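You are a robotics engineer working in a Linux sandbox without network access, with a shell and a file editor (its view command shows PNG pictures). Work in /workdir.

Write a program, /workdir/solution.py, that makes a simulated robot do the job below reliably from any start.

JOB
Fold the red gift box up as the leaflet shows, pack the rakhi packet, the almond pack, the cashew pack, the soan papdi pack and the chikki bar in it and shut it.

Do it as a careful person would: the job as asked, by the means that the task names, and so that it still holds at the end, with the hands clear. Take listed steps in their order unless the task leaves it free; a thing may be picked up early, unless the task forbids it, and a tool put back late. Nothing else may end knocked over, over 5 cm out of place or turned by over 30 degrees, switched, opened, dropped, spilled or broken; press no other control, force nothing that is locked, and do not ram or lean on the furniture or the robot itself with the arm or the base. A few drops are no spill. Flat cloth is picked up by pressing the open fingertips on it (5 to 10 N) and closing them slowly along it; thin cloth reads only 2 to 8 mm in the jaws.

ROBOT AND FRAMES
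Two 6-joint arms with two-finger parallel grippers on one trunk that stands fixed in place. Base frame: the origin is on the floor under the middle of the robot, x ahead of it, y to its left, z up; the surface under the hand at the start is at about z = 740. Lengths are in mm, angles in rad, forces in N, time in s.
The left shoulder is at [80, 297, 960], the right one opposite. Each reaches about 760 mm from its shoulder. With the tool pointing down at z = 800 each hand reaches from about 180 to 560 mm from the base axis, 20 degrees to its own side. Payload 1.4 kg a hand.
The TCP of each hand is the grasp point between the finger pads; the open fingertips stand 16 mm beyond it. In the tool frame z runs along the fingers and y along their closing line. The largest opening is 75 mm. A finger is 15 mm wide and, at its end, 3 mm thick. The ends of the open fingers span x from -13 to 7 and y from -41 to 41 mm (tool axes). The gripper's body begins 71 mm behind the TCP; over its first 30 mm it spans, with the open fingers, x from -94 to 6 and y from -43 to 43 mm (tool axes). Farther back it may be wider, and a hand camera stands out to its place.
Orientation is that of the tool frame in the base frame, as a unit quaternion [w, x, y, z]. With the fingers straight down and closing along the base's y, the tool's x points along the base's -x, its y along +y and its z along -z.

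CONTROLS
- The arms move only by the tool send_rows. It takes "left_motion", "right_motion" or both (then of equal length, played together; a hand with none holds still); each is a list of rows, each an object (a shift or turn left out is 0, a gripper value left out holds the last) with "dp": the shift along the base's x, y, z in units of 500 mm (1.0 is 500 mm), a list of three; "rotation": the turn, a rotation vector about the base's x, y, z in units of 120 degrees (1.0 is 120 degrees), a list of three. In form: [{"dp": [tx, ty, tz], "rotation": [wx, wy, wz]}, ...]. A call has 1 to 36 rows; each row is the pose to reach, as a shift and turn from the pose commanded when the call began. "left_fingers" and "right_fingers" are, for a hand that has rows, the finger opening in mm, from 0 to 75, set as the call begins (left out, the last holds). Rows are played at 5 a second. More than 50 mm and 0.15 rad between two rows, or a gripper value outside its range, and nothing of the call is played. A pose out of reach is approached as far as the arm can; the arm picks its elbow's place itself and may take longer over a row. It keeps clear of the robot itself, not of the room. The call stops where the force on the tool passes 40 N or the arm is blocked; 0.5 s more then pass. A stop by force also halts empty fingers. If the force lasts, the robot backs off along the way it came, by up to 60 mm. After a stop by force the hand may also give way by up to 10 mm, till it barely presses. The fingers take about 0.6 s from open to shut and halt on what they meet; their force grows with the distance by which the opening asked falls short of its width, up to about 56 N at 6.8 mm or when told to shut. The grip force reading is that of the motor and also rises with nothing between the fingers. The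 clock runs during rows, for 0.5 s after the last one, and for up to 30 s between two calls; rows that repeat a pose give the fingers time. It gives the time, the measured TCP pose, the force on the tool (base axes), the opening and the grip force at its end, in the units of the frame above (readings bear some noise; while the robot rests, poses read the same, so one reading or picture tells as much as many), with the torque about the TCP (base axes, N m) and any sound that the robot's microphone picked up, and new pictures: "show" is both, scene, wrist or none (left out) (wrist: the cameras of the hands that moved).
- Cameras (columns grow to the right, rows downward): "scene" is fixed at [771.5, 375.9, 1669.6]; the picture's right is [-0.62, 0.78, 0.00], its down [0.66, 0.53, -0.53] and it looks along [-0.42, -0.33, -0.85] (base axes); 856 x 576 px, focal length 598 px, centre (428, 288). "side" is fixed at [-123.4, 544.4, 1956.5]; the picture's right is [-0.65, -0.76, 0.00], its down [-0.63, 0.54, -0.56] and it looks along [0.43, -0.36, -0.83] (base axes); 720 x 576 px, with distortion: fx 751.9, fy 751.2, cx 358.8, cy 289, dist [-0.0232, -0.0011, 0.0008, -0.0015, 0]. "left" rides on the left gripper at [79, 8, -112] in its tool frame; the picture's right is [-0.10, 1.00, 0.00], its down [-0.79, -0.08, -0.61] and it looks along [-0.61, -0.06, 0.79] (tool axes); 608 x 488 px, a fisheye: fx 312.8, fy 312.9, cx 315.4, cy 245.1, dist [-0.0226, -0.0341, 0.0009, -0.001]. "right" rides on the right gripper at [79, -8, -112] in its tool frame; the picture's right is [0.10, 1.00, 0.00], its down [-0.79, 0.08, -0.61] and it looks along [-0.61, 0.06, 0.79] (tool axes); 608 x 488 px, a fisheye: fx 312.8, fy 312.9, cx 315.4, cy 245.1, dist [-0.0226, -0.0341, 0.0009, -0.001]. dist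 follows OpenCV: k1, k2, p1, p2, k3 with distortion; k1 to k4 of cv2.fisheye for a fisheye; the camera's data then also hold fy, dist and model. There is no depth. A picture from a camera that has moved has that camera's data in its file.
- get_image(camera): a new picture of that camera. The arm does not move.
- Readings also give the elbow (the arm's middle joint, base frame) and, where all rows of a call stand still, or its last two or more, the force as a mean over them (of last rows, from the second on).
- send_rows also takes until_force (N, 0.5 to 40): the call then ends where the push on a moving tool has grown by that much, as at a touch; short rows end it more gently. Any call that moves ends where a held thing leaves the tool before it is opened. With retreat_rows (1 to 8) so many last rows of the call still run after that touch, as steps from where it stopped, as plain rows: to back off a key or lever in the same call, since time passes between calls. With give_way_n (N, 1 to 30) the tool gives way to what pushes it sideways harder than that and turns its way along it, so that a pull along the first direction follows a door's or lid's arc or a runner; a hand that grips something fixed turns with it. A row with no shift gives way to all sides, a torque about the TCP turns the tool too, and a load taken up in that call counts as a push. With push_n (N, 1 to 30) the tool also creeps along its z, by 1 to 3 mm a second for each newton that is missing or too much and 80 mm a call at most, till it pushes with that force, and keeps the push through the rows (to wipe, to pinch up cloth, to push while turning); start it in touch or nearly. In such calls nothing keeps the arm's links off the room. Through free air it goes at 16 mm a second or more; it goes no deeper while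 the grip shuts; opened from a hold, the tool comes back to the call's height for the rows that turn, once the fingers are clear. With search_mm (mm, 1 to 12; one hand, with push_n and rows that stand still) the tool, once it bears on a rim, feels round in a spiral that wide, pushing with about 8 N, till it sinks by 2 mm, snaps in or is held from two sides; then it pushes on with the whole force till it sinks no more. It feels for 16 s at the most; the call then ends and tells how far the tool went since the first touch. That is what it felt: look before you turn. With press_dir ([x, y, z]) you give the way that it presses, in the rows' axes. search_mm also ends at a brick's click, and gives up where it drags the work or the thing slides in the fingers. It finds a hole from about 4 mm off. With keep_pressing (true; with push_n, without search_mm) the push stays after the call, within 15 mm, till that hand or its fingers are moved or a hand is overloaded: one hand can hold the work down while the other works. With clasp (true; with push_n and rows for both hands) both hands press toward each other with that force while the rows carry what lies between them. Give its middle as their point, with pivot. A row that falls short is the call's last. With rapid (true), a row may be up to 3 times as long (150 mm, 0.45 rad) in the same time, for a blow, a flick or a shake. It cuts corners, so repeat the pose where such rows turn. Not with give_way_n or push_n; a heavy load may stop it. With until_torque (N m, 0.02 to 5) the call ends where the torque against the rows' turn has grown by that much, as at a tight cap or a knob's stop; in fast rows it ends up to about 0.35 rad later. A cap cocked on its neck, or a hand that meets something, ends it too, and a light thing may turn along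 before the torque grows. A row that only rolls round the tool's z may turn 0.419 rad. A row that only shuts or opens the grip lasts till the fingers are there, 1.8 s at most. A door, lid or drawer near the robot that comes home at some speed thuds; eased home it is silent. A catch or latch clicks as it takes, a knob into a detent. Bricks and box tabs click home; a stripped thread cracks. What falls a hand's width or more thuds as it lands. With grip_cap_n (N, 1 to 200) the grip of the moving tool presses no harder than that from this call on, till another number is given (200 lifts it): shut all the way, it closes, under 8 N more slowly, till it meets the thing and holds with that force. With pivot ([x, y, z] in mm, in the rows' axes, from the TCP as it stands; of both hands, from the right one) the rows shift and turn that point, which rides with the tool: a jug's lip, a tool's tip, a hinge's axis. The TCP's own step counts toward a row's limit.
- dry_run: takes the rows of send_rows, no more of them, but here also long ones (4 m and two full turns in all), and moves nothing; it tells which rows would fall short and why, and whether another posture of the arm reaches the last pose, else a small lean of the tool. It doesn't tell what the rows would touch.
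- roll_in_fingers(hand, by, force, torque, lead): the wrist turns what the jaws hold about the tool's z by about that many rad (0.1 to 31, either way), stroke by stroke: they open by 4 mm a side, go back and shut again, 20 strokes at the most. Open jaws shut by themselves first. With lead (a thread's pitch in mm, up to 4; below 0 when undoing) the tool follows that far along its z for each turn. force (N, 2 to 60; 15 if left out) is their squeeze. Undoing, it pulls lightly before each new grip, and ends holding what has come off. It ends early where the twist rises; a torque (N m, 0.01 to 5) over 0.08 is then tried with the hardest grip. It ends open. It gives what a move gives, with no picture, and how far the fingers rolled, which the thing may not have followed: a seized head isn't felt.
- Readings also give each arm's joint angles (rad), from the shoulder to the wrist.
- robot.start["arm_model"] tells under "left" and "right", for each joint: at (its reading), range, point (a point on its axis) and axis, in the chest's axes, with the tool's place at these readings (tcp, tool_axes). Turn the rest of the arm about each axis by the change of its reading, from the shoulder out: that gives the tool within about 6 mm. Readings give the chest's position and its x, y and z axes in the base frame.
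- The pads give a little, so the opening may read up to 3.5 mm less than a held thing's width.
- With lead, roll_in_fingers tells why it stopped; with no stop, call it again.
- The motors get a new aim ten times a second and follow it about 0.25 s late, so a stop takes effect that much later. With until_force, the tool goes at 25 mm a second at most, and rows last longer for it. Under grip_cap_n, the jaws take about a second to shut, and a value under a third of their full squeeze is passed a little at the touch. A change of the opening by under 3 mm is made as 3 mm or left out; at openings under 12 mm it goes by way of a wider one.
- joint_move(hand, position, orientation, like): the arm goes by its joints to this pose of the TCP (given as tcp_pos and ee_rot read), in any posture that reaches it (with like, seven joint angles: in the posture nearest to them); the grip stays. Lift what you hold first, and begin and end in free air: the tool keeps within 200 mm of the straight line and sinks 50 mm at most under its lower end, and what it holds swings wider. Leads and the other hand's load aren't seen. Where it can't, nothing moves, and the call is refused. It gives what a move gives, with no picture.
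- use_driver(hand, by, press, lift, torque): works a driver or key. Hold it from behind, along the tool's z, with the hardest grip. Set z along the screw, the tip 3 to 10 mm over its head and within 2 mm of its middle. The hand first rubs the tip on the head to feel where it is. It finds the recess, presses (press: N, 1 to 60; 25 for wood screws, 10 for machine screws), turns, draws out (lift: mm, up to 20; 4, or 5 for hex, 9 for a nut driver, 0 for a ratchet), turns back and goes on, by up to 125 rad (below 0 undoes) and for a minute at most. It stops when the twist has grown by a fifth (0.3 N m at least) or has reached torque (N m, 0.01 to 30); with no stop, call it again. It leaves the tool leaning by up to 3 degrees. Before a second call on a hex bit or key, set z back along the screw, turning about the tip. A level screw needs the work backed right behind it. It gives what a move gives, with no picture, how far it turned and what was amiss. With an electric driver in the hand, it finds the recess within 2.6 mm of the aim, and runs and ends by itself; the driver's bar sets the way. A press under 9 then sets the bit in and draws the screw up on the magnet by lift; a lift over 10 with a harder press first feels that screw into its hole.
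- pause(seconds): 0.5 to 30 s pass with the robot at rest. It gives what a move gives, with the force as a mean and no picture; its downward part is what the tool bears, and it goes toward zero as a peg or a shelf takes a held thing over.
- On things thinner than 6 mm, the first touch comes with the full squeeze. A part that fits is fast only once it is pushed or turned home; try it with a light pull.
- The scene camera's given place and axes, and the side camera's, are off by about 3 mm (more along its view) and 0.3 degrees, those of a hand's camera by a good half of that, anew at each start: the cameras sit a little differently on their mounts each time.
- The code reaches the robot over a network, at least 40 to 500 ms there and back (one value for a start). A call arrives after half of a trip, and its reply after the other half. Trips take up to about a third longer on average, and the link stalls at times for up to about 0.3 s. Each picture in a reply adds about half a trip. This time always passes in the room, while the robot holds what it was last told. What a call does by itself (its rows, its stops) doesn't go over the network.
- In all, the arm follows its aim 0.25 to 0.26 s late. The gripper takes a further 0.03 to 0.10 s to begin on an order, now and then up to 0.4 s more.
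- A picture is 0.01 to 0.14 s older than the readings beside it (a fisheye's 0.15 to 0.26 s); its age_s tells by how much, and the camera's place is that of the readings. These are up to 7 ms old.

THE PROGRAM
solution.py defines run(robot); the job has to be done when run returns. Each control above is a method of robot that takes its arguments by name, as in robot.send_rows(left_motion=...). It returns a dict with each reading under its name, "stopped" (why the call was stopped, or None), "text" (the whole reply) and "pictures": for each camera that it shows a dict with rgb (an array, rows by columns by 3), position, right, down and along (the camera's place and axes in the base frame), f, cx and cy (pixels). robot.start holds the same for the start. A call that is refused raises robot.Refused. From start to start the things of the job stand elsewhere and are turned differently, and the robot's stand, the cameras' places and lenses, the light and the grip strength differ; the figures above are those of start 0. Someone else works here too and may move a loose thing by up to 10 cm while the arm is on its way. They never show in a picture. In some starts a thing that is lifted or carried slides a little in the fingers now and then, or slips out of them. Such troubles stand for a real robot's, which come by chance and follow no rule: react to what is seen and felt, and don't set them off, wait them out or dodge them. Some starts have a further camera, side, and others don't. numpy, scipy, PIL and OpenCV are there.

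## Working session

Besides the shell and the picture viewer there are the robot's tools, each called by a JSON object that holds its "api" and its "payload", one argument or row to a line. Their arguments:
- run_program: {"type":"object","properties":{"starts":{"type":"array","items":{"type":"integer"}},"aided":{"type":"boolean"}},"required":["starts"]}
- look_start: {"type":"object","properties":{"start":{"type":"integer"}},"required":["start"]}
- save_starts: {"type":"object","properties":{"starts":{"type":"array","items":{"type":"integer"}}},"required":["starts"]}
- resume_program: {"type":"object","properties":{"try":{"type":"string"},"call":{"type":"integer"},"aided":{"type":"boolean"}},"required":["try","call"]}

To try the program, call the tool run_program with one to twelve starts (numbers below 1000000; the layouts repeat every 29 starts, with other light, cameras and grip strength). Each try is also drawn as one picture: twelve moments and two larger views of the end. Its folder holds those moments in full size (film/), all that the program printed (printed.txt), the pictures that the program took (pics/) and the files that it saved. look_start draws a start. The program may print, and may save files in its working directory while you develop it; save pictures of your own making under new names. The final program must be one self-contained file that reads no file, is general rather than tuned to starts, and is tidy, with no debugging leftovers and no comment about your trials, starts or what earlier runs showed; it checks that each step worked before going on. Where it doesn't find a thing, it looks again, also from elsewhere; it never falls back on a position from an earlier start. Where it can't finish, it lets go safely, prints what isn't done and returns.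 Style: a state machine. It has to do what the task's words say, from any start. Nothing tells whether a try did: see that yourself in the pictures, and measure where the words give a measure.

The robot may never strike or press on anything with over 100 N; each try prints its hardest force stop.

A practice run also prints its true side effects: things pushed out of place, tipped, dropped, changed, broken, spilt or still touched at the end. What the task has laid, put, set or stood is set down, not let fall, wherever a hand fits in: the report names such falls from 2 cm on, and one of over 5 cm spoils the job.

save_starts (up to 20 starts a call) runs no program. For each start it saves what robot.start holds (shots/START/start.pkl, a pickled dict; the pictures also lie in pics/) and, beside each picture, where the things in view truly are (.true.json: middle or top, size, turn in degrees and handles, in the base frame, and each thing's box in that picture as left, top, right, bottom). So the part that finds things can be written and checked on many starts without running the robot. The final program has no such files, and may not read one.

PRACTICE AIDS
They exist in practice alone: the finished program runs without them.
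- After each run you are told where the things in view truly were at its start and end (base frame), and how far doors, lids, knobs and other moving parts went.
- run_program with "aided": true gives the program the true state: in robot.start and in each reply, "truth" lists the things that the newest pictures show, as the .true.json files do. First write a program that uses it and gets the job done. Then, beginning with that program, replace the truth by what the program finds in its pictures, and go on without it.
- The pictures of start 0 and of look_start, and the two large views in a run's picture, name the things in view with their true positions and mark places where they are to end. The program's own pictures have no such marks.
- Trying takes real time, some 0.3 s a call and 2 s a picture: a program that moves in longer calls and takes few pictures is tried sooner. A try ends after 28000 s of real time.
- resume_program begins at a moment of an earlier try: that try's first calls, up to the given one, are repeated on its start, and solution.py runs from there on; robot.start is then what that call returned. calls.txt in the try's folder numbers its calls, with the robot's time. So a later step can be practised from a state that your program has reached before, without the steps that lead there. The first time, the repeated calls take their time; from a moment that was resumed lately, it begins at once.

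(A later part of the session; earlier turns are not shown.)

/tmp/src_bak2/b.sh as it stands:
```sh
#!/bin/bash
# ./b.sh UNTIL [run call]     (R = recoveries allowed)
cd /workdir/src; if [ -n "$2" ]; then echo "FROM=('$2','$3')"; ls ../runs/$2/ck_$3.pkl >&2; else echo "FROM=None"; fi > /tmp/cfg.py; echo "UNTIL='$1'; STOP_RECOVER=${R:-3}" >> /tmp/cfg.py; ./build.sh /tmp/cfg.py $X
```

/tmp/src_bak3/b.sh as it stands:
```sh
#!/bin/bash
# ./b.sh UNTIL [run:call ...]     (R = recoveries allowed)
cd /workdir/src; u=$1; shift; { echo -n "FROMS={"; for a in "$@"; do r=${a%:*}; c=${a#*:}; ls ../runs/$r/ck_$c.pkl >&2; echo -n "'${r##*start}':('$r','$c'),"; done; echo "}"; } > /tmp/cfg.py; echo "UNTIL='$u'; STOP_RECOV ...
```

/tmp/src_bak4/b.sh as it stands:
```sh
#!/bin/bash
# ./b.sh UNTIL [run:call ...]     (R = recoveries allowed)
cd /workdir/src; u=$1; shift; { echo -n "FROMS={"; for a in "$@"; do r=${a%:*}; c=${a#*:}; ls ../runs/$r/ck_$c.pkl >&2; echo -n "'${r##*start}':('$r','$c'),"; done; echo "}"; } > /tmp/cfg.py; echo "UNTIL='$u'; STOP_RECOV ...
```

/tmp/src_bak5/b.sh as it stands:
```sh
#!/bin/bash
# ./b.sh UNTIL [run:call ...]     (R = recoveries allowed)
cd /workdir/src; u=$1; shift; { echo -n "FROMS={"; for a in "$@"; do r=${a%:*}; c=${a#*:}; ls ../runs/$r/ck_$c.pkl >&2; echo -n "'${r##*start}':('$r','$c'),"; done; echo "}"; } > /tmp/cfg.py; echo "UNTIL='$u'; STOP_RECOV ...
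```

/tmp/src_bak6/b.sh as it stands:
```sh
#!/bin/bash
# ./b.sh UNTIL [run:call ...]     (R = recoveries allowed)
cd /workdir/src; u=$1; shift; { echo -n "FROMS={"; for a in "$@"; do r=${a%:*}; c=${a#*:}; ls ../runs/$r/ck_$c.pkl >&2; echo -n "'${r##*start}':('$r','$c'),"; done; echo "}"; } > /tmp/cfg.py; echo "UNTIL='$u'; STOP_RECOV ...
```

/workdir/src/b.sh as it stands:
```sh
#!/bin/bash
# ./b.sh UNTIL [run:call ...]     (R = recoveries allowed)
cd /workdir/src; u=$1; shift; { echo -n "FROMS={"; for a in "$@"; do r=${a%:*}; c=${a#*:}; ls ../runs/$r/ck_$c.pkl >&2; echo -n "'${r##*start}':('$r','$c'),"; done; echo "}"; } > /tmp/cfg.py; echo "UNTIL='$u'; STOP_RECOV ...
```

{"api": "resume_program", "payload": {
  "try": "071_start1009",
  "call": 445,
  "aided": true
}}

```text
start 1009: the program ran to its end; ended at 963 s after 45 calls; force stops 0; side effects: none; picture: runs/076_start1009/film.png
truly, at the start (base frame, mm): red gift box middle [495.0, 79.0, 742.0], turned 180.0 degrees; rakhi packet middle [351.0, 308.0, 748.0], turned -65.0 degrees; red gift box inside top [495.0, 78.0, 743.0], turned 180.0 degrees; almond pack middle [399.0, 468.0, 750.0], turned -134.0 degrees; cashew pack middle [568.0, 378.0, 750.0], turned -59.0 degrees; soan papdi pack middle [674.0, 281.0, 750.0], turned 59.0 degrees; chikki bar middle [410.0, -372.0, 748.0], turned 13.0 degrees; red gift box right back ear middle [366.0, -32.0, 742.0], turned to -0.0 degrees (shut 90.0, open 0.0); red gift box right side middle [367.0, 80.0, 742.0], turned to -0.0 degrees (shut 90.0, open 0.0); red gift box right front ear middle [368.0, 193.0, 742.0], turned to -0.0 degrees (shut 90.0, open 0.0); red gift box right lid wing middle [376.0, -144.0, 742.0], turned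 to 0.0 degrees (shut 90.0, open 0.0); red gift box back wall middle [494.0, -34.0, 742.0], turned to -0.1 degrees (shut 90.0, open 0.0); red gift box inner wall middle [496.0, 252.0, 742.0], turned to 0.0 degrees (shut 90.0, open 0.0); red gift box wall top middle [496.0, 223.0, 742.0], turned to -0.0 degrees (shut 90.0, open 0.0); red gift box front wall middle [496.0, 193.0, 742.0], turned to -0.0 degrees (shut 90.0, open 0.0); red gift box lid middle [493.0, -142.0, 741.0], turned to 0.1 degrees (shut 90.0, open 0.0)
truly, at the end (base frame, mm): red gift box middle [387.0, 49.0, 741.0], turned -178.0 degrees; rakhi packet middle [385.0, 9.0, 751.0], turned 2.0 degrees; red gift box inside top [387.0, 47.0, 743.0], turned -178.0 degrees; almond pack middle [427.0, 81.0, 753.0], turned -178.0 degrees; cashew pack middle [346.0, 72.0, 753.0], turned -178.0 degrees; soan papdi pack middle [424.0, 84.0, 773.0], turned 92.0 degrees; chikki bar middle [384.0, 7.0, 768.0], turned 2.0 degrees; red gift box lid flap middle [398.0, -242.0, 827.0], turned to 78.5 degrees (shut 90.0, open 0.0); red gift box right lid wing middle [299.0, -167.0, 802.0], turned to 92.7 degrees (shut 90.0, open 0.0); red gift box lid middle [395.0, -166.0, 782.0], turned to -1.3 degrees (shut 90.0, open 0.0); red gift box wall top middle [384.0, 133.0, 795.0], turned to 90.0 degrees (shut 90.0, open 0.0); red gift box front wall middle [384.0, 136.0, 768.0], turned to 89.5 degrees (shut 90.0, open 0.0); red gift box inner wall middle [384.0, 129.0, 768.0], turned to 89.2 degrees (shut 90.0, open 0.0); red gift box left lid wing middle [490.0, -160.0, 802.0], turned to 95.6 degrees (shut 90.0, open 0.0); red gift box right side middle [285.0, 45.0, 768.0], turned to 89.8 degrees (shut 90.0, open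 0.0); red gift box right back ear middle [318.0, -38.0, 768.0], turned to 88.2 degrees (shut 90.0, open 0.0)
truly, parts that move: red gift box right back ear turns from 90 (shut) to 0 (open) degrees: -0 at the start, -0 to 88.2 on the way, 88.2 at the end; red gift box right side turns from 90 (shut) to 0 (open) degrees: -0 at the start, -0 to 89.8 on the way, 89.8 at the end; red gift box right front ear turns from 90 (shut) to 0 (open) degrees: -0 at the start, -0 to 89.6 on the way, 89.6 at the end; red gift box right lid wing turns from 90 (shut) to 0 (open) degrees: 0 at the start, 0 to 92.7 on the way, 92.7 at the end; red gift box back wall turns from 90 (shut) to 0 (open) degrees: -0.1 at the start, -0.1 to 18.2 on the way, 18.2 at the end; red gift box inner wall turns from 90 (shut) to 0 (open) degrees: 0 at the start, 0 to 89.2 on the way, 89.2 at the end; red gift box wall top turns from 90 (shut) to 0 (open) degrees: -0 at the start, -0 to 90 on the way, 90 at the end; red gift box front wall turns from 90 (shut) to 0 (open) degrees: -0 at the start, -0 to 89.5 on the way, 89.5 at the end
Not done: shutting the lid
```

```bash
cd /workdir; grep -v "^[0-9]* *\(scan\|settle\|see\)" runs/076_start1009/out.txt | cut -c1-200 | head -50
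```

```text
445 CK PACK [388.  48.] -178 front=87 top=89 inner=90 back=18 lid=-2 flap=78 side+=89 fore+=89 aft+=88 wing+=92 side-=88 fore-=90 aft-=83 wing-=95
445 t=889 PICK UP THE SOAN PAPDI PACK  left score 1.05 at [-266. -241.   21.] z [0.53, -0.04, -0.85] x [-0.8, 0.1, -0.5] 
445 t=889 SET DOWN THE SOAN PAPDI PACK  left score 1.31 at [-32. -29.  43.] z [0.53, 0.02, -0.85] x [-0.8, -0.0, -0.5] 
446 TRAIL left [ 4.5 -0.9 11.4] 0.17734167419464086
446   confirm soan papdi pack [-8.8  5.3  0.8] 0.31
448   confirm soan papdi pack [-8.8  5.3  0.8] 0.31
448 find_pack soan papdi pack [643.6 302.8 768.2] [55. 20. 55.] 0.37 0.53
448 CK PACK [388.  48.] -178 front=87 top=89 inner=90 back=18 lid=-2 flap=78 side+=89 fore+=89 aft+=88 wing+=92 side-=88 fore-=90 aft-=83 wing-=95
448 t=892 DRAW THE SOAN PAPDI PACK NEARER  left score -0.50 at [-274. -239.   69.] z [0.62, -0.0, -0.79] x [-0.8, 0.0, -0.6] 
449 TRAIL left [ 4.9  1.8 15. ] 0.2660963311074784
449   confirm soan papdi pack [ -7.8 -14.1  -1.5] 0.64
449 CK PACK [388.  48.] -178 front=87 top=89 inner=90 back=18 lid=-2 flap=78 side+=89 fore+=89 aft+=88 wing+=92 side-=88 fore-=90 aft-=83 wing-=95
449 t=896 DRAW THE SOAN PAPDI PACK NEARER  left score -0.46 at [-266. -225.   68.] z [0.62, 0.0, -0.79] x [-0.8, 0.0, -0.6] 
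450 TRAIL left [ -2.5   1.1 -11.5] 0.3432659100784133
450   confirm soan papdi pack [1.2 0.6 0.8] 0.6
453   drawn [ 23.7 -81.1 -18.3] aim [  5.2 -34.5  24.5] w 14.0 g 0.0 F [-0.  1.  0.] tr 5 0.01  [387.0, 49.0, 741.0] -178.0 err [ 27.9 -11.8  17.5] -3 tilt 180
456 find_pack soan papdi pack [611.3 299.7 749.2] [55. 55. 20.] 0.85 0.55
456 CK PACK [388.  48.] -178 front=87 top=89 inner=90 back=18 lid=-2 flap=78 side+=89 fore+=89 aft+=88 wing+=92 side-=88 fore-=90 aft-=83 wing-=95
456 t=906 PICK UP THE SOAN PAPDI PACK  left score 1.39 at [-227. -245.   19.] z [0.48, -0.23, -0.85] x [-0.8, 0.4, -0.5] 
456 t=906 SET DOWN THE SOAN PAPDI PACK  left score 1.29 at [-32. -29.  43.] z [0.53, 0.02, -0.85] x [-0.8, -0.0, -0.5] 
457   confirm soan papdi pack [-0.8  3.4  0.8] 0.54
462   grip [  1.2   6.2 -10. ] aim [-0.   2.5 -6.5] w 54.6 g 16.2 F [-1.  1.  2.] tr 10 0.01  [387.0, 49.0, 741.0] -178.0 err [0.6 0.1 0. ] -0 tilt 180
466   held fit [-10.2  -5.1   3.1] 0.36 true [-5.5  2.2 -2. ] 180
468   down [-30.7 -31.8  21.7] aim [-35.5 -28.7  26.3] w 54.6 g 16.5 F [ 0. -0.  2.] tr 13 0.03  [387.0, 49.0, 741.0] -178.0 
470   confirm soan papdi pack [-0.8  5.3  0.8] 0.71
470 PLACED soan papdi pack [424.3  83.8 773.5] off [-0.8  5.3  0.8] seat [-37.5 -34.   33.5] err [ 0.3 -0.2  0.5] 0 tilt 180
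470 CK PACK [388.  48.] -178 front=87 top=89 inner=90 back=19 lid=-2 flap=78 side+=89 fore+=89 aft+=88 wing+=92 side-=88 fore-=90 aft-=84 wing-=95
470 t=928 PICK UP THE CHIKKI BAR  right score 1.34 at [-202.  410.   18.] z [0.53, 0.01, -0.85] x [-0.8, -0.0, -0.5] 
470 t=928 SET DOWN THE CHIKKI BAR  right score 1.17 at [ 9. 40. 40.] z [0.53, 0.02, -0.85] x [-0.8, -0.0, -0.5] 
472   confirm chikki bar [ 0.  -0.8  2. ] 0.58
475   grip [-2.6 -0.3 -4.8] aim [-2.5  0.  -5. ] w 39.4 g 15.6 F [-0.  1.  2.] tr 7 0.01  [387.0, 49.0, 741.0] -178.0 err [ 2.4 -0.1  0.5] -0 tilt 0
479   held fit [ 5.7  1.6 -5.9] 0.5 true [ 1.5 -0.3 -0.1] 0
482   down [ 7.5 40.7 22.1] aim [ 5.4 39.6 23.3] w 39.4 g 16.1 F [0. 2. 3.] tr 13 0.03  [387.0, 49.0, 741.0] -178.0 
484   confirm chikki bar [-3.2 -1.9  1.2] 0.69
484 PLACED chikki bar [383.5   6.8 769.5] off [-3.2 -1.9  1.2] seat [ 6.2 41.4 29.5] err [-0.5 -0.2  1.5] 0 tilt 0
484 CK PACK [388.  48.] -178 front=87 top=89 inner=90 back=19 lid=-2 flap=78 side+=89 fore+=89 aft+=89 wing+=92 side-=88 fore-=90 aft-=84 wing-=95
490 END SHUT t 962.7 {'find the box': 1, 'look': 2, 'move the chikki bar aside': 1, 'move the rakhi packet aside': 1, 'slide the carton within reach': 0, 'pry up the inner': 1, 'pry up the wing+': 1, 
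```

```bash
cd /workdir/src; ./b.sh SHUT 071_start1009:394
```

```text
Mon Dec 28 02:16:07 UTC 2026../runs/071_start1009/ck_394.pkl
```

{"api": "resume_program", "payload": {
  "try": "071_start1009",
  "call": 394,
  "aided": true
}}

```text
start 1009: the program ran to its end; ended at 873 s after 42 calls; force stops 0; side effects: none; picture: runs/077_start1009/film.png
truly, at the start (base frame, mm): red gift box middle [495.0, 79.0, 742.0], turned 180.0 degrees; rakhi packet middle [351.0, 308.0, 748.0], turned -65.0 degrees; red gift box inside top [495.0, 78.0, 743.0], turned 180.0 degrees; almond pack middle [399.0, 468.0, 750.0], turned -134.0 degrees; cashew pack middle [568.0, 378.0, 750.0], turned -59.0 degrees; soan papdi pack middle [674.0, 281.0, 750.0], turned 59.0 degrees; chikki bar middle [410.0, -372.0, 748.0], turned 13.0 degrees; red gift box right back ear middle [366.0, -32.0, 742.0], turned to -0.0 degrees (shut 90.0, open 0.0); red gift box right side middle [367.0, 80.0, 742.0], turned to -0.0 degrees (shut 90.0, open 0.0); red gift box right front ear middle [368.0, 193.0, 742.0], turned to -0.0 degrees (shut 90.0, open 0.0); red gift box right lid wing middle [376.0, -144.0, 742.0], turned to 0.0 degrees (shut 90.0, open 0.0); red gift box back wall middle [494.0, -34.0, 742.0], turned to -0.1 degrees (shut 90.0, open 0.0); red gift box inner wall middle [496.0, 252.0, 742.0], turned to 0.0 degrees (shut 90.0, open 0.0); red gift box wall top middle [496.0, 223.0, 742.0], turned to -0.0 degrees (shut 90.0, open 0.0); red gift box front wall middle [496.0, 193.0, 742.0], turned to -0.0 degrees (shut 90.0, open 0.0); red gift box lid middle [493.0, -142.0, 741.0], turned to 0.1 degrees (shut 90.0, open 0.0)
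truly, at the end (base frame, mm): red gift box middle [387.0, 49.0, 741.0], turned -178.0 degrees; rakhi packet middle [385.0, 8.0, 751.0], turned 2.0 degrees; red gift box inside top [387.0, 47.0, 743.0], turned -178.0 degrees; almond pack middle [427.0, 81.0, 753.0], turned -178.0 degrees; cashew pack middle [346.0, 72.0, 753.0], turned -178.0 degrees; soan papdi pack middle [423.0, 82.0, 773.0], turned 2.0 degrees; chikki bar middle [383.0, 7.0, 768.0], turned 2.0 degrees; red gift box lid flap middle [398.0, -242.0, 827.0], turned to 78.5 degrees (shut 90.0, open 0.0); red gift box right lid wing middle [299.0, -167.0, 802.0], turned to 92.7 degrees (shut 90.0, open 0.0); red gift box lid middle [395.0, -166.0, 782.0], turned to -1.3 degrees (shut 90.0, open 0.0); red gift box wall top middle [384.0, 133.0, 795.0], turned to 90.0 degrees (shut 90.0, open 0.0); red gift box front wall middle [384.0, 136.0, 768.0], turned to 89.5 degrees (shut 90.0, open 0.0); red gift box inner wall middle [384.0, 129.0, 768.0], turned to 89.2 degrees (shut 90.0, open 0.0); red gift box left lid wing middle [490.0, -160.0, 802.0], turned to 95.6 degrees (shut 90.0, open 0.0); red gift box right side middle [285.0, 45.0, 768.0], turned to 89.8 degrees (shut 90.0, open 0.0); red gift box right back ear middle [318.0, -38.0, 768.0], turned to 88.2 degrees (shut 90.0, open 0.0)
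truly, parts that move: red gift box right back ear turns from 90 (shut) to 0 (open) degrees: -0 at the start, -0 to 88.2 on the way, 88.2 at the end; red gift box right side turns from 90 (shut) to 0 (open) degrees: -0 at the start, -0 to 89.8 on the way, 89.8 at the end; red gift box right front ear turns from 90 (shut) to 0 (open) degrees: -0 at the start, -0 to 89.6 on the way, 89.6 at the end; red gift box right lid wing turns from 90 (shut) to 0 (open) degrees: 0 at the start, 0 to 92.7 on the way, 92.7 at the end; red gift box back wall turns from 90 (shut) to 0 (open) degrees: -0.1 at the start, -0.1 to 18.2 on the way, 18.2 at the end; red gift box inner wall turns from 90 (shut) to 0 (open) degrees: 0 at the start, 0 to 89.2 on the way, 89.2 at the end; red gift box wall top turns from 90 (shut) to 0 (open) degrees: -0 at the start, -0 to 90 on the way, 90 at the end; red gift box front wall turns from 90 (shut) to 0 (open) degrees: -0 at the start, -0 to 89.5 on the way, 89.5 at the end
Not done: shutting the lid
```

```bash
cd /workdir; grep -v "^[0-9]* *\(scan\|settle\|see\)" runs/077_start1009/out.txt | cut -c1-200 | head -30
```

```text
394 CK PACK [388.  48.] -178 front=86 top=89 inner=90 back=18 flap=78 side+=89 fore+=89 aft+=89 wing+=91 side-=89 fore-=90 aft-=85 wing-=95
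394 t=797 DRAW THE SOAN PAPDI PACK NEARER  left score 2.66 at [-322. -211.   34.] z [0.69, -0.0, -0.72] x [-0.0, -1.0, -0.0] 
395 TRAIL left [ 3.3 -1.3  9.9] 0.4120280009315286
395   confirm soan papdi pack [0.8 1.3 1.2] 0.58
398   drawn [-16.6  84.8   6.4] aim [-16.2  85.5   7. ] w 14.0 g 0.2 F [ 1. -3.  5.] tr 59 0.18  [387.0, 49.0, 741.0] -178.0 err [111.  -40.3   0.2] -0 tilt 0
401 find_pack soan papdi pack [566.7 323.7 750. ] [55. 55. 20.] 0.42 0.6
401 CK PACK [388.  48.] -178 front=86 top=89 inner=90 back=18 flap=78 side+=89 fore+=89 aft+=90 wing+=91 side-=89 fore-=90 aft-=85 wing-=95
401 t=813 PICK UP THE SOAN PAPDI PACK  left score 1.53 at [-186. -265.   21.] z [0.18, 0.29, -0.94] x [-0.5, -0.8, -0.3] 
401 t=813 SET DOWN THE SOAN PAPDI PACK  left score 1.22 at [-33. -29.  43.] z [0.34, 0.01, -0.94] x [-0.9, -0.0, -0.3] 
402   confirm soan papdi pack [ 0.  -1.3  0. ] 0.61
406   grip [-5.7  0.9 -9.2] aim [-4.8  0.  -6.5] w 54.6 g 16.3 F [-2.  2.  2.] tr 6 0.02  [387.0, 49.0, 741.0] -178.0 err [ 2.7 -1.7  0. ] -0 tilt 0
411   held fit [-3.2 -2.  -1.8] 0.56 true [-0.4  1.9 -3.8] 0
413   down [-30.6 -29.8  22.7] aim [-33.3 -28.7  26.3] w 54.6 g 15.9 F [1. 0. 3.] tr 10 0.03  [387.0, 49.0, 741.0] -178.0 
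415   confirm soan papdi pack [-2.7  3.4  2. ] 0.78
415 PLACED soan papdi pack [422.7  81.7 774.8] off [-2.7  3.4  2. ] seat [-35.5 -32.2  34.8] err [-0.3 -0.3  1.8] 0 tilt 0
415 CK PACK [388.  48.] -178 front=86 top=89 inner=90 back=18 flap=78 side+=89 fore+=89 aft+=90 wing+=91 side-=89 fore-=90 aft-=85 wing-=95
415 t=837 PICK UP THE CHIKKI BAR  right score 1.34 at [-201.  409.   20.] z [0.53, 0.01, -0.85] x [-0.8, -0.0, -0.5] 
415 t=837 SET DOWN THE CHIKKI BAR  right score 1.17 at [ 9. 40. 40.] z [0.53, 0.02, -0.85] x [-0.8, -0.0, -0.5] 
417   confirm chikki bar [ 0.6 -0.6  0. ] 0.57
421   grip [-0.5 -1.1 -5.4] aim [-2.5  0.  -5. ] w 39.8 g 15.5 F [-1.  1.  1.] tr 7 0.02  [387.0, 49.0, 741.0] -178.0 err [2.2 0.2 0.5] -0 tilt 0
426   held fit [ 5.5  0.1 -4.9] 0.53 true [ 1.5 -0.7 -1.7] 1
428   down [ 7.6 40.6 21.7] aim [ 5.4 39.6 23.3] w 39.8 g 15.3 F [-1. -0.  2.] tr 12 0.04  [387.0, 49.0, 741.0] -178.0 
430   confirm chikki bar [-4.6 -1.9  1.2] 0.69
430 PLACED chikki bar [382.4   6.8 769.5] off [-4.6 -1.9  1.2] seat [ 7.5 41.4 29.5] err [-0.6 -0.2  1.5] 1 tilt 0
430 CK PACK [388.  48.] -178 front=86 top=89 inner=90 back=18 flap=78 side+=89 fore+=89 aft+=90 wing+=92 side-=89 fore-=90 aft-=85 wing-=95
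436 END SHUT t 872.6 {'find the box': 1, 'look': 1, 'move the chikki bar aside': 1, 'move the rakhi packet aside': 1, 'slide the carton within reach': 0, 'pry up the inner': 1, 'pry up the wing+': 1, 
```

```bash
cd /workdir/src; cp -r /workdir/src /tmp/src_bak7; R=5 ./b.sh END; cat dg.sh digest.py
```

```text
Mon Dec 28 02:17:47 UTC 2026
#!/bin/bash
cd /workdir/src; date; n=${1:-$(ls ../runs | tail -1 | cut -c1-3)}; for d in ../runs/${n}_*; do python3 digest.py $d/out.txt ${d##*start} ${2:-900}; done
import sys,re
out=[]
AB={'RAKHI PACKET':'R','ALMOND PACK':'A','CASHEW PACK':'C','SOAN PAPDI PACK':'S','CHIKKI BAR':'K'}
for l in open(sys.argv[1]):
    m=re.match(r'\d+ t=\d+ ([A-Z+\- ]+?)  (l|r)\w+ score (\S+)',l)
    if m:
        t=m[1]
        for k,v in AB.items(): t=t.replace(k,v)
        if t.startswith('SET'): continue
        t=t.replace('PICK UP THE ','^').replace('DRAW THE ','draw').replace(' NEARER','').replace('PRY UP THE ','p').replace('FOLD THE EAR ','').replace('FOLD THE ','f').replace('SLIDE THE BLANK','slide').replace('SLIDE THE CARTON','drag').replace('PINCH THE ','s').replace('TUCK IN THE FRONT','tuck').replace('CLICK THE TABS HOME','click').replace('BACK WALL UP','B').replace('SHUT THE LID','shut').replace('SIDE','S').replace('WING','W').replace('INNER','I').replace('FLAP','F').replace('FRONT','Fr').replace('FORE','e').replace('AFT','a')
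        out.append(t+(m[2] if t[0] in '^d' else '')+('!' if float(m[3])<-.6 else ''))
    elif re.match(r'\d+ (OUT OF|TROUBLE|GIVE|relocate|EDGE|WALL|STOP|gone|HEARD (?!.*click))',l): out.append('['+l.split(' ',1)[1].strip().replace('OUT OF REACH the hands cannot get there to','OOR').replace("stopped in row","r").replace(" hand): the","").replace("force on the tool passed its limit at","F")[:48]+']')
    elif ' END ' in l: out.append(' '.join(l.split()[1:5]))
s=' '.join(out)
for std in('pI pS- fS- pS+ fS+','pI pS- fS- fS+'): s=s.replace(std,'SIDES')
s=s.replace('e- a- e+ a+','EARS').replace('fFr tuck click','FRONT').replace('pW- fW- pW+ fW+ pF fF','FLAPS').replace('pW- fW- fW+ pF fF','FLAPS')
s=re.sub(r"\[WALL (\S+)\] \[EDGE (\d+)\]",r"w\1 e\2",s).replace("SIDES EARS sS- sS+ FRONT FLAPS fB","FOLD"); s=re.sub(r"END WITHDRAW t (\d+)\S*",r"OK \1",s)
print(sys.argv[2],s[:int(sys.argv[3]) if sys.argv[3:] else 400])
```

{"api": "run_program", "payload": {
  "starts": [1010,1011,1012,1013,1014,1015,1016,1017,1018,1019,1020,1021],
  "aided": true
}}

```text
start 1010: the program ran to its end; ended at 1116 s after 470 calls; force stops 0; side effects: none; picture: runs/078_start1010/film.png
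truly, at the start (base frame, mm): red gift box middle [433.0, 74.0, 741.0], turned 158.0 degrees; rakhi packet middle [306.0, 361.0, 748.0], turned -164.0 degrees; red gift box inside top [432.0, 72.0, 743.0], turned 158.0 degrees; almond pack middle [264.0, 252.0, 750.0], turned 179.0 degrees; cashew pack middle [446.0, 347.0, 750.0], turned 102.0 degrees; soan papdi pack middle [566.0, 356.0, 750.0], turned -72.0 degrees; chikki bar middle [476.0, -314.0, 748.0], turned -109.0 degrees; red gift box right front ear middle [356.0, 226.0, 741.0], turned to -0.0 degrees (shut 90.0, open 0.0); red gift box right side middle [314.0, 121.0, 741.0], turned to 0.0 degrees (shut 90.0, open 0.0); red gift box lid flap middle [313.0, -228.0, 741.0], turned to 0.0 degrees (shut 90.0, open 0.0); red gift box front wall middle [475.0, 179.0, 741.0], turned to -0.0 degrees (shut 90.0, open 0.0); red gift box wall top middle [486.0, 207.0, 741.0], turned to -0.0 degrees (shut 90.0, open 0.0); red gift box inner wall middle [497.0, 234.0, 741.0], turned to -0.0 degrees (shut 90.0, open 0.0); red gift box right back ear middle [272.0, 17.0, 741.0], turned to 0.0 degrees (shut 90.0, open 0.0); red gift box lid middle [351.0, -132.0, 741.0], turned to 0.0 degrees (shut 90.0, open 0.0); red gift box left lid wing middle [459.0, -179.0, 741.0], turned to 0.0 degrees (shut 90.0, open 0.0)
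truly, at the end (base frame, mm): red gift box wall top middle [385.0, 134.0, 795.0], turned to 81.0 degrees (shut 90.0, open 0.0); red gift box front wall middle [385.0, 137.0, 768.0], turned to 89.5 degrees (shut 90.0, open 0.0); red gift box inner wall middle [385.0, 130.0, 770.0], turned to 98.2 degrees (shut 90.0, open 0.0); red gift box lid flap middle [385.0, 126.0, 772.0], turned to 87.3 degrees (shut 90.0, open 0.0); red gift box right lid wing middle [292.0, 44.0, 774.0], turned to 93.9 degrees (shut 90.0, open 0.0); red gift box right side middle [286.0, 48.0, 768.0], turned to 89.7 degrees (shut 90.0, open 0.0); red gift box lid middle [388.0, 43.0, 794.0], turned to 92.4 degrees (shut 90.0, open 0.0); red gift box right back ear middle [317.0, -35.0, 768.0], turned to 89.5 degrees (shut 90.0, open 0.0); red gift box back wall middle [390.0, -37.0, 768.0], turned to 87.6 degrees (shut 90.0, open 0.0); red gift box left lid wing middle [482.0, 49.0, 774.0], turned to 96.5 degrees (shut 90.0, open 0.0); red gift box left side middle [489.0, 53.0, 768.0], turned to 89.8 degrees (shut 90.0, open 0.0)
truly, parts that move: red gift box right front ear turns from 90 (shut) to 0 (open) degrees: -0 at the start, -78.9 to 169.2 on the way, 89.6 at the end; red gift box right side turns from 90 (shut) to 0 (open) degrees: 0 at the start, 0 to 161.5 on the way, 89.7 at the end; red gift box lid flap turns from 90 (shut) to 0 (open) degrees: 0 at the start, 0 to 152.6 on the way, 87.3 at the end; red gift box front wall turns from 90 (shut) to 0 (open) degrees: -0 at the start, -0.3 to 90.5 on the way, 89.5 at the end; red gift box wall top turns from 90 (shut) to 0 (open) degrees: -0 at the start, -0.2 to 97.4 on the way, 81 at the end; red gift box inner wall turns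 from 90 (shut) to 0 (open) degrees: -0 at the start, -0.2 to 107.7 on the way, 98.2 at the end; red gift box right back ear turns from 90 (shut) to 0 (open) degrees: 0 at the start, -76.5 to 168.5 on the way, 89.5 at the end; red gift box lid turns from 90 (shut) to 0 (open) degrees: 0 at the start, -1.2 to 93.9 on the way, 92.4 at the end
The box is folded, packed and shut.

start 1011: the program ran to its end; ended at 1070 s after 488 calls; force stops 0; side effects: none; picture: runs/078_start1011/film.png
truly, at the start (base frame, mm): red gift box middle [495.0, -93.0, 741.0], turned 166.0 degrees; rakhi packet middle [459.0, 185.0, 748.0], turned 9.0 degrees; red gift box inside top [495.0, -94.0, 743.0], turned 166.0 degrees; almond pack middle [574.0, 237.0, 750.0], turned -61.0 degrees; cashew pack middle [666.0, 167.0, 750.0], turned -101.0 degrees; soan papdi pack middle [329.0, 216.0, 750.0], turned -28.0 degrees; chikki bar middle [425.0, -522.0, 748.0], turned 150.0 degrees; red gift box lid flap middle [418.0, -408.0, 741.0], turned to 0.0 degrees (shut 90.0, open 0.0); red gift box right front ear middle [397.0, 47.0, 741.0], turned to -0.0 degrees (shut 90.0, open 0.0); red gift box right side middle [370.0, -62.0, 741.0], turned to 0.0 degrees (shut 90.0, open 0.0); red gift box right lid wing middle [327.0, -283.0, 741.0], turned to 0.0 degrees (shut 90.0, open 0.0); red gift box lid middle [442.0, -308.0, 741.0], turned to 0.0 degrees (shut 90.0, open 0.0); red gift box inner wall middle [536.0, 75.0, 741.0], turned to -0.0 degrees (shut 90.0, open 0.0); red gift box wall top middle [529.0, 46.0, 741.0], turned to -0.0 degrees (shut 90.0, open 0.0); red gift box front wall middle [522.0, 17.0, 741.0], turned to -0.0 degrees (shut 90.0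, open 0.0); red gift box left lid wing middle [556.0, -339.0, 741.0], turned to 0.0 degrees (shut 90.0, open 0.0)
truly, at the end (base frame, mm): red gift box middle [385.0, 51.0, 741.0], turned -179.0 degrees; red gift box wall top middle [383.0, 134.0, 795.0], turned to 82.0 degrees (shut 90.0, open 0.0); red gift box front wall middle [383.0, 138.0, 768.0], turned to 89.5 degrees (shut 90.0, open 0.0); red gift box inner wall middle [383.0, 131.0, 769.0], turned to 97.2 degrees (shut 90.0, open 0.0); red gift box lid flap middle [383.0, 126.0, 770.0], turned to 86.6 degrees (shut 90.0, open 0.0); red gift box right side middle [283.0, 49.0, 768.0], turned to 89.8 degrees (shut 90.0, open 0.0); red gift box lid middle [385.0, 44.0, 793.0], turned to 93.2 degrees (shut 90.0, open 0.0); red gift box right lid wing middle [289.0, 45.0, 773.0], turned to 94.1 degrees (shut 90.0, open 0.0); red gift box back wall middle [387.0, -37.0, 768.0], turned to 87.7 degrees (shut 90.0, open 0.0); red gift box left side middle [486.0, 53.0, 768.0], turned to 89.6 degrees (shut 90.0, open 0.0)
truly, parts that move: red gift box lid flap turns from 90 (shut) to 0 (open) degrees: 0 at the start, 0 to 152 on the way, 86.6 at the end; red gift box right front ear turns from 90 (shut) to 0 (open) degrees: -0 at the start, -78.8 to 168 on the way, 89.6 at the end; red gift box right side turns from 90 (shut) to 0 (open) degrees: 0 at the start, -0.1 to 161.4 on the way, 89.8 at the end; red gift box right lid wing turns from 90 (shut) to 0 (open) degrees: 0 at the start, 0 to 172 on the way, 94.1 at the end; red gift box lid turns from 90 (shut) to 0 (open) degrees: 0 at the start, -1.3 to 93.8 on the way, 93.2 at the end; red gift box inner wall turns from 90 (shut) to 0 (open) degrees: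 -0 at the start, -0 to 110.6 on the way, 97.2 at the end; red gift box wall top turns from 90 (shut) to 0 (open) degrees: -0 at the start, -0 to 98.3 on the way, 82 at the end; red gift box front wall turns from 90 (shut) to 0 (open) degrees: -0 at the start, -0.2 to 90.5 on the way, 89.5 at the end
Trouble: stopped in row 2 (left hand): the held thing left the tool; the commanded pose is now the measured one
The box is folded, packed and shut.

start 1012: the program ran to its end; ended at 863 s after 448 calls; force stops 0; side effects: none; picture: runs/078_start1012/film.png
truly, at the start (base frame, mm): red gift box middle [345.0, 7.0, 741.0], turned -169.0 degrees; rakhi packet middle [526.0, 368.0, 748.0], turned -16.0 degrees; red gift box inside top [345.0, 5.0, 743.0], turned -169.0 degrees; almond pack middle [264.0, 294.0, 750.0], turned 148.0 degrees; cashew pack middle [304.0, 451.0, 750.0], turned 177.0 degrees; soan papdi pack middle [548.0, 259.0, 750.0], turned -24.0 degrees; chikki bar middle [422.0, -420.0, 748.0], turned -165.0 degrees; red gift box right side middle [219.0, -17.0, 741.0], turned to 0.0 degrees (shut 90.0, open 0.0); red gift box right back ear middle [241.0, -128.0, 741.0], turned to 0.0 degrees (shut 90.0, open 0.0); red gift box inner wall middle [312.0, 176.0, 741.0], turned to -0.0 degrees (shut 90.0, open 0.0); red gift box back wall middle [367.0, -104.0, 741.0], turned to -0.0 degrees (shut 90.0, open 0.0); red gift box wall top middle [318.0, 148.0, 741.0], turned to -0.0 degrees (shut 90.0, open 0.0); red gift box front wall middle [324.0, 118.0, 741.0], turned to -0.0 degrees (shut 90.0, open 0.0); red gift box right front ear middle [198.0, 93.0, 741.0], turned to -0.0 degrees (shut 90.0, open 0.0); red gift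 box right lid wing middle [272.0, -236.0, 741.0], turned to 0.0 degrees (shut 90.0, open 0.0); red gift box lid middle [387.0, -210.0, 741.0], turned to 0.0 degrees (shut 90.0, open 0.0)
truly, at the end (base frame, mm): red gift box wall top middle [382.0, 138.0, 795.0], turned to 81.4 degrees (shut 90.0, open 0.0); red gift box front wall middle [382.0, 142.0, 768.0], turned to 89.5 degrees (shut 90.0, open 0.0); red gift box inner wall middle [383.0, 134.0, 769.0], turned to 97.8 degrees (shut 90.0, open 0.0); red gift box right side middle [283.0, 52.0, 768.0], turned to 89.7 degrees (shut 90.0, open 0.0); red gift box lid middle [385.0, 48.0, 792.0], turned to 94.3 degrees (shut 90.0, open 0.0); red gift box right lid wing middle [288.0, 48.0, 771.0], turned to 91.8 degrees (shut 90.0, open 0.0); red gift box back wall middle [386.0, -33.0, 768.0], turned to 87.7 degrees (shut 90.0, open 0.0); red gift box left lid wing middle [482.0, 53.0, 771.0], turned to 89.9 degrees (shut 90.0, open 0.0); red gift box left side middle [486.0, 57.0, 768.0], turned to 89.7 degrees (shut 90.0, open 0.0)
truly, parts that move: red gift box right side turns from 90 (shut) to 0 (open) degrees: 0 at the start, 0 to 161.6 on the way, 89.7 at the end; red gift box right back ear turns from 90 (shut) to 0 (open) degrees: 0 at the start, -78.9 to 168.1 on the way, 89.5 at the end; red gift box inner wall turns from 90 (shut) to 0 (open) degrees: -0 at the start, -0 to 108.2 on the way, 97.8 at the end; red gift box back wall turns from 90 (shut) to 0 (open) degrees: -0 at the start, -4.4 to 90.5 on the way, 87.7 at the end; red gift box wall top turns from 90 (shut) to 0 (open) degrees: -0 at the start, -0.4 to 97.1 on the way, 81.4 at the end; red gift box front wall turns from 90 (shut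) to 0 (open) degrees: -0 at the start, -0.3 to 90.5 on the way, 89.5 at the end; red gift box right front ear turns from 90 (shut) to 0 (open) degrees: -0 at the start, -76.9 to 171.7 on the way, 89.6 at the end; red gift box right lid wing turns from 90 (shut) to 0 (open) degrees: 0 at the start, 0 to 172 on the way, 91.8 at the end
Trouble: a pose is out of the arm's reach
The box is folded, packed and shut.

start 1013: the program did not end by itself; ended at 77 s after 32 calls; force stops 0; side effects: none; picture: runs/078_start1013/film.png
truly, at the start (base frame, mm): red gift box middle [435.0, 98.0, 742.0], turned -173.0 degrees; rakhi packet middle [480.0, 473.0, 748.0], turned -150.0 degrees; red gift box inside top [435.0, 97.0, 743.0], turned -173.0 degrees; almond pack middle [461.0, 369.0, 750.0], turned 174.0 degrees; cashew pack middle [319.0, 450.0, 750.0], turned 122.0 degrees; soan papdi pack middle [635.0, 433.0, 750.0], turned 66.0 degrees; chikki bar middle [432.0, -311.0, 748.0], turned -4.0 degrees; red gift box inner wall middle [413.0, 270.0, 742.0], turned to 0.0 degrees (shut 90.0, open 0.0); red gift box right front ear middle [294.0, 194.0, 742.0], turned to -0.0 degrees (shut 90.0, open 0.0); red gift box wall top middle [417.0, 240.0, 742.0], turned to -0.0 degrees (shut 90.0, open 0.0); red gift box lid flap middle [475.0, -224.0, 742.0], turned to -0.0 degrees (shut 90.0, open 0.0); red gift box front wall middle [421.0, 211.0, 742.0], turned to -0.0 degrees (shut 90.0, open 0.0); red gift box right lid wing middle [346.0, -139.0, 742.0], turned to 0.0 degrees (shut 90.0, open 0.0); red gift box lid middle [462.0, -121.0, 741.0], turned to 0.1 degrees (shut 90.0, open 0.0); red gift box left front ear middle [548.0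, 226.0, 742.0], turned to -0.0 degrees (shut 90.0, open 0.0); red gift box right side middle [308.0, 82.0, 742.0], turned to -0.0 degrees (shut 90.0, open 0.0)
truly, at the end (base frame, mm): red gift box middle [411.0, 36.0, 742.0], turned -177.0 degrees; rakhi packet middle [480.0, 473.0, 748.0], turned -150.0 degrees; red gift box inside top [411.0, 35.0, 743.0], turned -177.0 degrees; almond pack middle [461.0, 369.0, 750.0], turned 174.0 degrees; cashew pack middle [319.0, 450.0, 750.0], turned 122.0 degrees; soan papdi pack middle [635.0, 433.0, 750.0], turned 66.0 degrees; chikki bar middle [614.0, -346.0, 748.0], turned 1.0 degrees; red gift box lid middle [423.0, -185.0, 741.0], turned to 0.0 degrees (shut 90.0, open 0.0); red gift box lid flap middle [428.0, -288.0, 742.0], turned to 0.3 degrees (shut 90.0, open 0.0); red gift box front wall middle [405.0, 150.0, 742.0], turned to 0.0 degrees (shut 90.0, open 0.0); red gift box right lid wing middle [305.0, -194.0, 742.0], turned to 0.4 degrees (shut 90.0, open 0.0); red gift box wall top middle [404.0, 179.0, 742.0], turned to 0.0 degrees (shut 90.0, open 0.0); red gift box right side middle [283.0, 30.0, 742.0], turned to 0.2 degrees (shut 90.0, open 0.0); red gift box left side middle [539.0, 43.0, 742.0], turned to 0.1 degrees (shut 90.0, open 0.0); red gift box back wall middle [417.0, -77.0, 742.0], turned to -0.0 degrees (shut 90.0, open 0.0); red gift box left lid wing middle [540.0, -182.0, 742.0], turned to 0.3 degrees (shut 90.0, open 0.0)
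truly, parts that move: red gift box inner wall turns from 90 (shut) to 0 (open) degrees: 0 at the start, 0 to 0 on the way, 0 at the end; red gift box right front ear turns from 90 (shut) to 0 (open) degrees: -0 at the start, -0 to 0.2 on the way, 0.2 at the end; red gift box wall top turns from 90 (shut) to 0 (open) degrees: -0 at the start, -0 to -0 on the way, 0 at the end; red gift box lid flap turns from 90 (shut) to 0 (open) degrees: -0 at the start, -0 to 0.3 on the way, 0.3 at the end; red gift box front wall turns from 90 (shut) to 0 (open) degrees: -0 at the start, -0 to 0.1 on the way, 0 at the end; red gift box right lid wing turns from 90 (shut) to 0 (open) degrees: 0 at the start, 0 to 0.4 on the way, 0.4 at the end; red gift box lid turns from 90 (shut) to 0 (open) degrees: 0.1 at the start, 0 to 0.1 on the way, 0 at the end; red gift box left front ear turns from 90 (shut) to 0 (open) degrees: -0 at the start, -0 to -0 on the way, -0 at the end

start 1014: the program ran to its end; ended at 879 s after 441 calls; force stops 1, the hardest at 40 N; side effects: none; picture: runs/078_start1014/film.png
truly, at the start (base frame, mm): red gift box middle [363.0, 148.0, 741.0], turned 176.0 degrees; rakhi packet middle [281.0, 432.0, 748.0], turned 142.0 degrees; red gift box inside top [363.0, 146.0, 743.0], turned 176.0 degrees; almond pack middle [634.0, 272.0, 750.0], turned 137.0 degrees; cashew pack middle [533.0, 406.0, 750.0], turned 97.0 degrees; soan papdi pack middle [452.0, 291.0, 753.0], turned 103.0 degrees; chikki bar middle [373.0, -384.0, 748.0], turned 42.0 degrees; red gift box inner wall middle [373.0, 320.0, 741.0], turned to 0.0 degrees (shut 90.0, open 0.0); red gift box wall top middle [372.0, 291.0, 741.0], turned to 0.0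 degrees (shut 90.0, open 0.0); red gift box right back ear middle [228.0, 44.0, 741.0], turned to 0.0 degrees (shut 90.0, open 0.0); red gift box front wall middle [370.0, 261.0, 741.0], turned to -0.0 degrees (shut 90.0, open 0.0); red gift box back wall middle [356.0, 35.0, 741.0], turned to -0.0 degrees (shut 90.0, open 0.0); red gift box right lid wing middle [232.0, -69.0, 741.0], turned to 0.0 degrees (shut 90.0, open 0.0); red gift box lid middle [349.0, -73.0, 741.0], turned to 0.0 degrees (shut 90.0, open 0.0); red gift box right front ear middle [242.0, 268.0, 741.0], turned to -0.0 degrees (shut 90.0, open 0.0); red gift box right side middle [235.0, 156.0, 741.0], turned to -0.0 degrees (shut 90.0, open 0.0)
truly, at the end (base frame, mm): red gift box wall top middle [378.0, 137.0, 795.0], turned to 81.2 degrees (shut 90.0, open 0.0); red gift box front wall middle [378.0, 140.0, 768.0], turned to 89.5 degrees (shut 90.0, open 0.0); red gift box inner wall middle [378.0, 133.0, 769.0], turned to 97.9 degrees (shut 90.0, open 0.0); red gift box lid flap middle [379.0, 129.0, 768.0], turned to 86.1 degrees (shut 90.0, open 0.0); red gift box lid middle [383.0, 46.0, 792.0], turned to 93.7 degrees (shut 90.0, open 0.0); red gift box right side middle [282.0, 47.0, 768.0], turned to 89.7 degrees (shut 90.0, open 0.0); red gift box right lid wing middle [287.0, 44.0, 772.0], turned to 92.9 degrees (shut 90.0, open 0.0); red gift box right back ear middle [316.0, -34.0, 768.0], turned to 89.5 degrees (shut 90.0, open 0.0); red gift box back wall middle [388.0, -34.0, 768.0], turned to 87.7 degrees (shut 90.0, open 0.0); red gift box left lid wing middle [478.0, 55.0, 772.0], turned to 94.7 degrees (shut 90.0, open 0.0); red gift box left side middle [484.0, 60.0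, 768.0], turned to 89.7 degrees (shut 90.0, open 0.0)
truly, parts that move: red gift box inner wall turns from 90 (shut) to 0 (open) degrees: 0 at the start, -0.2 to 108.8 on the way, 97.9 at the end; red gift box wall top turns from 90 (shut) to 0 (open) degrees: 0 at the start, 0 to 97.5 on the way, 81.2 at the end; red gift box right back ear turns from 90 (shut) to 0 (open) degrees: 0 at the start, -78.3 to 170 on the way, 89.5 at the end; red gift box front wall turns from 90 (shut) to 0 (open) degrees: -0 at the start, -0.3 to 90.5 on the way, 89.5 at the end; red gift box back wall turns from 90 (shut) to 0 (open) degrees: -0 at the start, -4.4 to 90.5 on the way, 87.7 at the end; red gift box right lid wing turns from 90 (shut) to 0 (open) degrees: 0 at the start, 0 to 172 on the way, 92.9 at the end; red gift box lid turns from 90 (shut) to 0 (open) degrees: 0 at the start, -1.3 to 94.1 on the way, 93.7 at the end; red gift box right front ear turns from 90 (shut) to 0 (open) degrees: -0 at the start, -78.8 to 171.2 on the way, 89.6 at the end
The box is folded, packed and shut.

start 1015: the program ran to its end; ended at 974 s after 448 calls; force stops 0; side effects: none; picture: runs/078_start1015/film.png
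truly, at the start (base frame, mm): red gift box middle [366.0, 102.0, 741.0], turned -165.0 degrees; rakhi packet middle [285.0, 304.0, 751.0], turned 147.0 degrees; red gift box inside top [366.0, 101.0, 743.0], turned -165.0 degrees; almond pack middle [398.0, 281.0, 753.0], turned 14.0 degrees; cashew pack middle [406.0, 387.0, 750.0], turned -50.0 degrees; soan papdi pack middle [608.0, 286.0, 750.0], turned -35.0 degrees; chikki bar middle [496.0, -363.0, 748.0], turned 111.0 degrees; red gift box right back ear middle [272.0, -40.0, 741.0], turned to 0.0 degrees (shut 90.0, open 0.0); red gift box right side middle [242.0, 68.0, 742.0], turned to -0.0 degrees (shut 90.0, open 0.0); red gift box right lid wing middle [312.0, -145.0, 741.0], turned to 0.0 degrees (shut 90.0, open 0.0); red gift box back wall middle [396.0, -7.0, 741.0], turned to -0.0 degrees (shut 90.0, open 0.0); red gift box inner wall middle [320.0, 269.0, 741.0], turned to 0.0 degrees (shut 90.0, open 0.0); red gift box wall top middle [328.0, 240.0, 741.0], turned to 0.0 degrees (shut 90.0, open 0.0); red gift box front wall middle [336.0, 212.0, 741.0], turned to -0.0 degrees (shut 90.0, open 0.0); red gift box lid middle [424.0, -111.0, 741.0], turned to 0.0 degrees (shut 90.0, open 0.0); red gift box right front ear middle [213.0, 177.0, 742.0], turned to -0.0 degrees (shut 90.0, open 0.0)
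truly, at the end (base frame, mm): red gift box wall top middle [382.0, 136.0, 795.0], turned to 79.9 degrees (shut 90.0, open 0.0); red gift box front wall middle [382.0, 139.0, 768.0], turned to 89.6 degrees (shut 90.0, open 0.0); red gift box inner wall middle [382.0, 132.0, 770.0], turned to 99.2 degrees (shut 90.0, open 0.0); red gift box lid flap middle [382.0, 128.0, 769.0], turned to 86.3 degrees (shut 90.0, open 0.0); red gift box lid middle [384.0, 45.0, 793.0], turned to 93.5 degrees (shut 90.0, open 0.0); red gift box right side middle [283.0, 50.0, 768.0], turned to 89.6 degrees (shut 90.0, open 0.0); red gift box right lid wing middle [288.0, 46.0, 772.0], turned to 92.7 degrees (shut 90.0, open 0.0); red gift box right back ear middle [314.0, -33.0, 768.0], turned to 89.5 degrees (shut 90.0, open 0.0); red gift box back wall middle [387.0, -35.0, 768.0], turned to 87.7 degrees (shut 90.0, open 0.0); red gift box left lid wing middle [479.0, 51.0, 772.0], turned to 95.1 degrees (shut 90.0, open 0.0); red gift box left side middle [486.0, 55.0, 768.0], turned to 89.6 degrees (shut 90.0, open 0.0); gift box leaflet middle [714.0, -129.0, 873.0], turned -88.0 degrees
truly, parts that move: red gift box right back ear turns from 90 (shut) to 0 (open) degrees: 0 at the start, -77.5 to 170.7 on the way, 89.5 at the end; red gift box right side turns from 90 (shut) to 0 (open) degrees: -0 at the start, -0 to 161.6 on the way, 89.6 at the end; red gift box right lid wing turns from 90 (shut) to 0 (open) degrees: 0 at the start, 0 to 172 on the way, 92.7 at the end; red gift box back wall turns from 90 (shut) to 0 (open) degrees: -0 at the start, -2.4 to 90.5 on the way, 87.7 at the end; red gift box inner wall turns from 90 (shut) to 0 (open) degrees: 0 at the start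, -0.2 to 110 on the way, 99.2 at the end; red gift box wall top turns from 90 (shut) to 0 (open) degrees: 0 at the start, 0 to 98.2 on the way, 79.9 at the end; red gift box front wall turns from 90 (shut) to 0 (open) degrees: -0 at the start, -0.3 to 90.5 on the way, 89.6 at the end; red gift box lid turns from 90 (shut) to 0 (open) degrees: 0 at the start, -1.3 to 93.8 on the way, 93.5 at the end
The box is folded, packed and shut.

start 1016: the program ran to its end; ended at 1085 s after 486 calls; force stops 1, the hardest at 40 N; side effects: none; picture: runs/078_start1016/film.png
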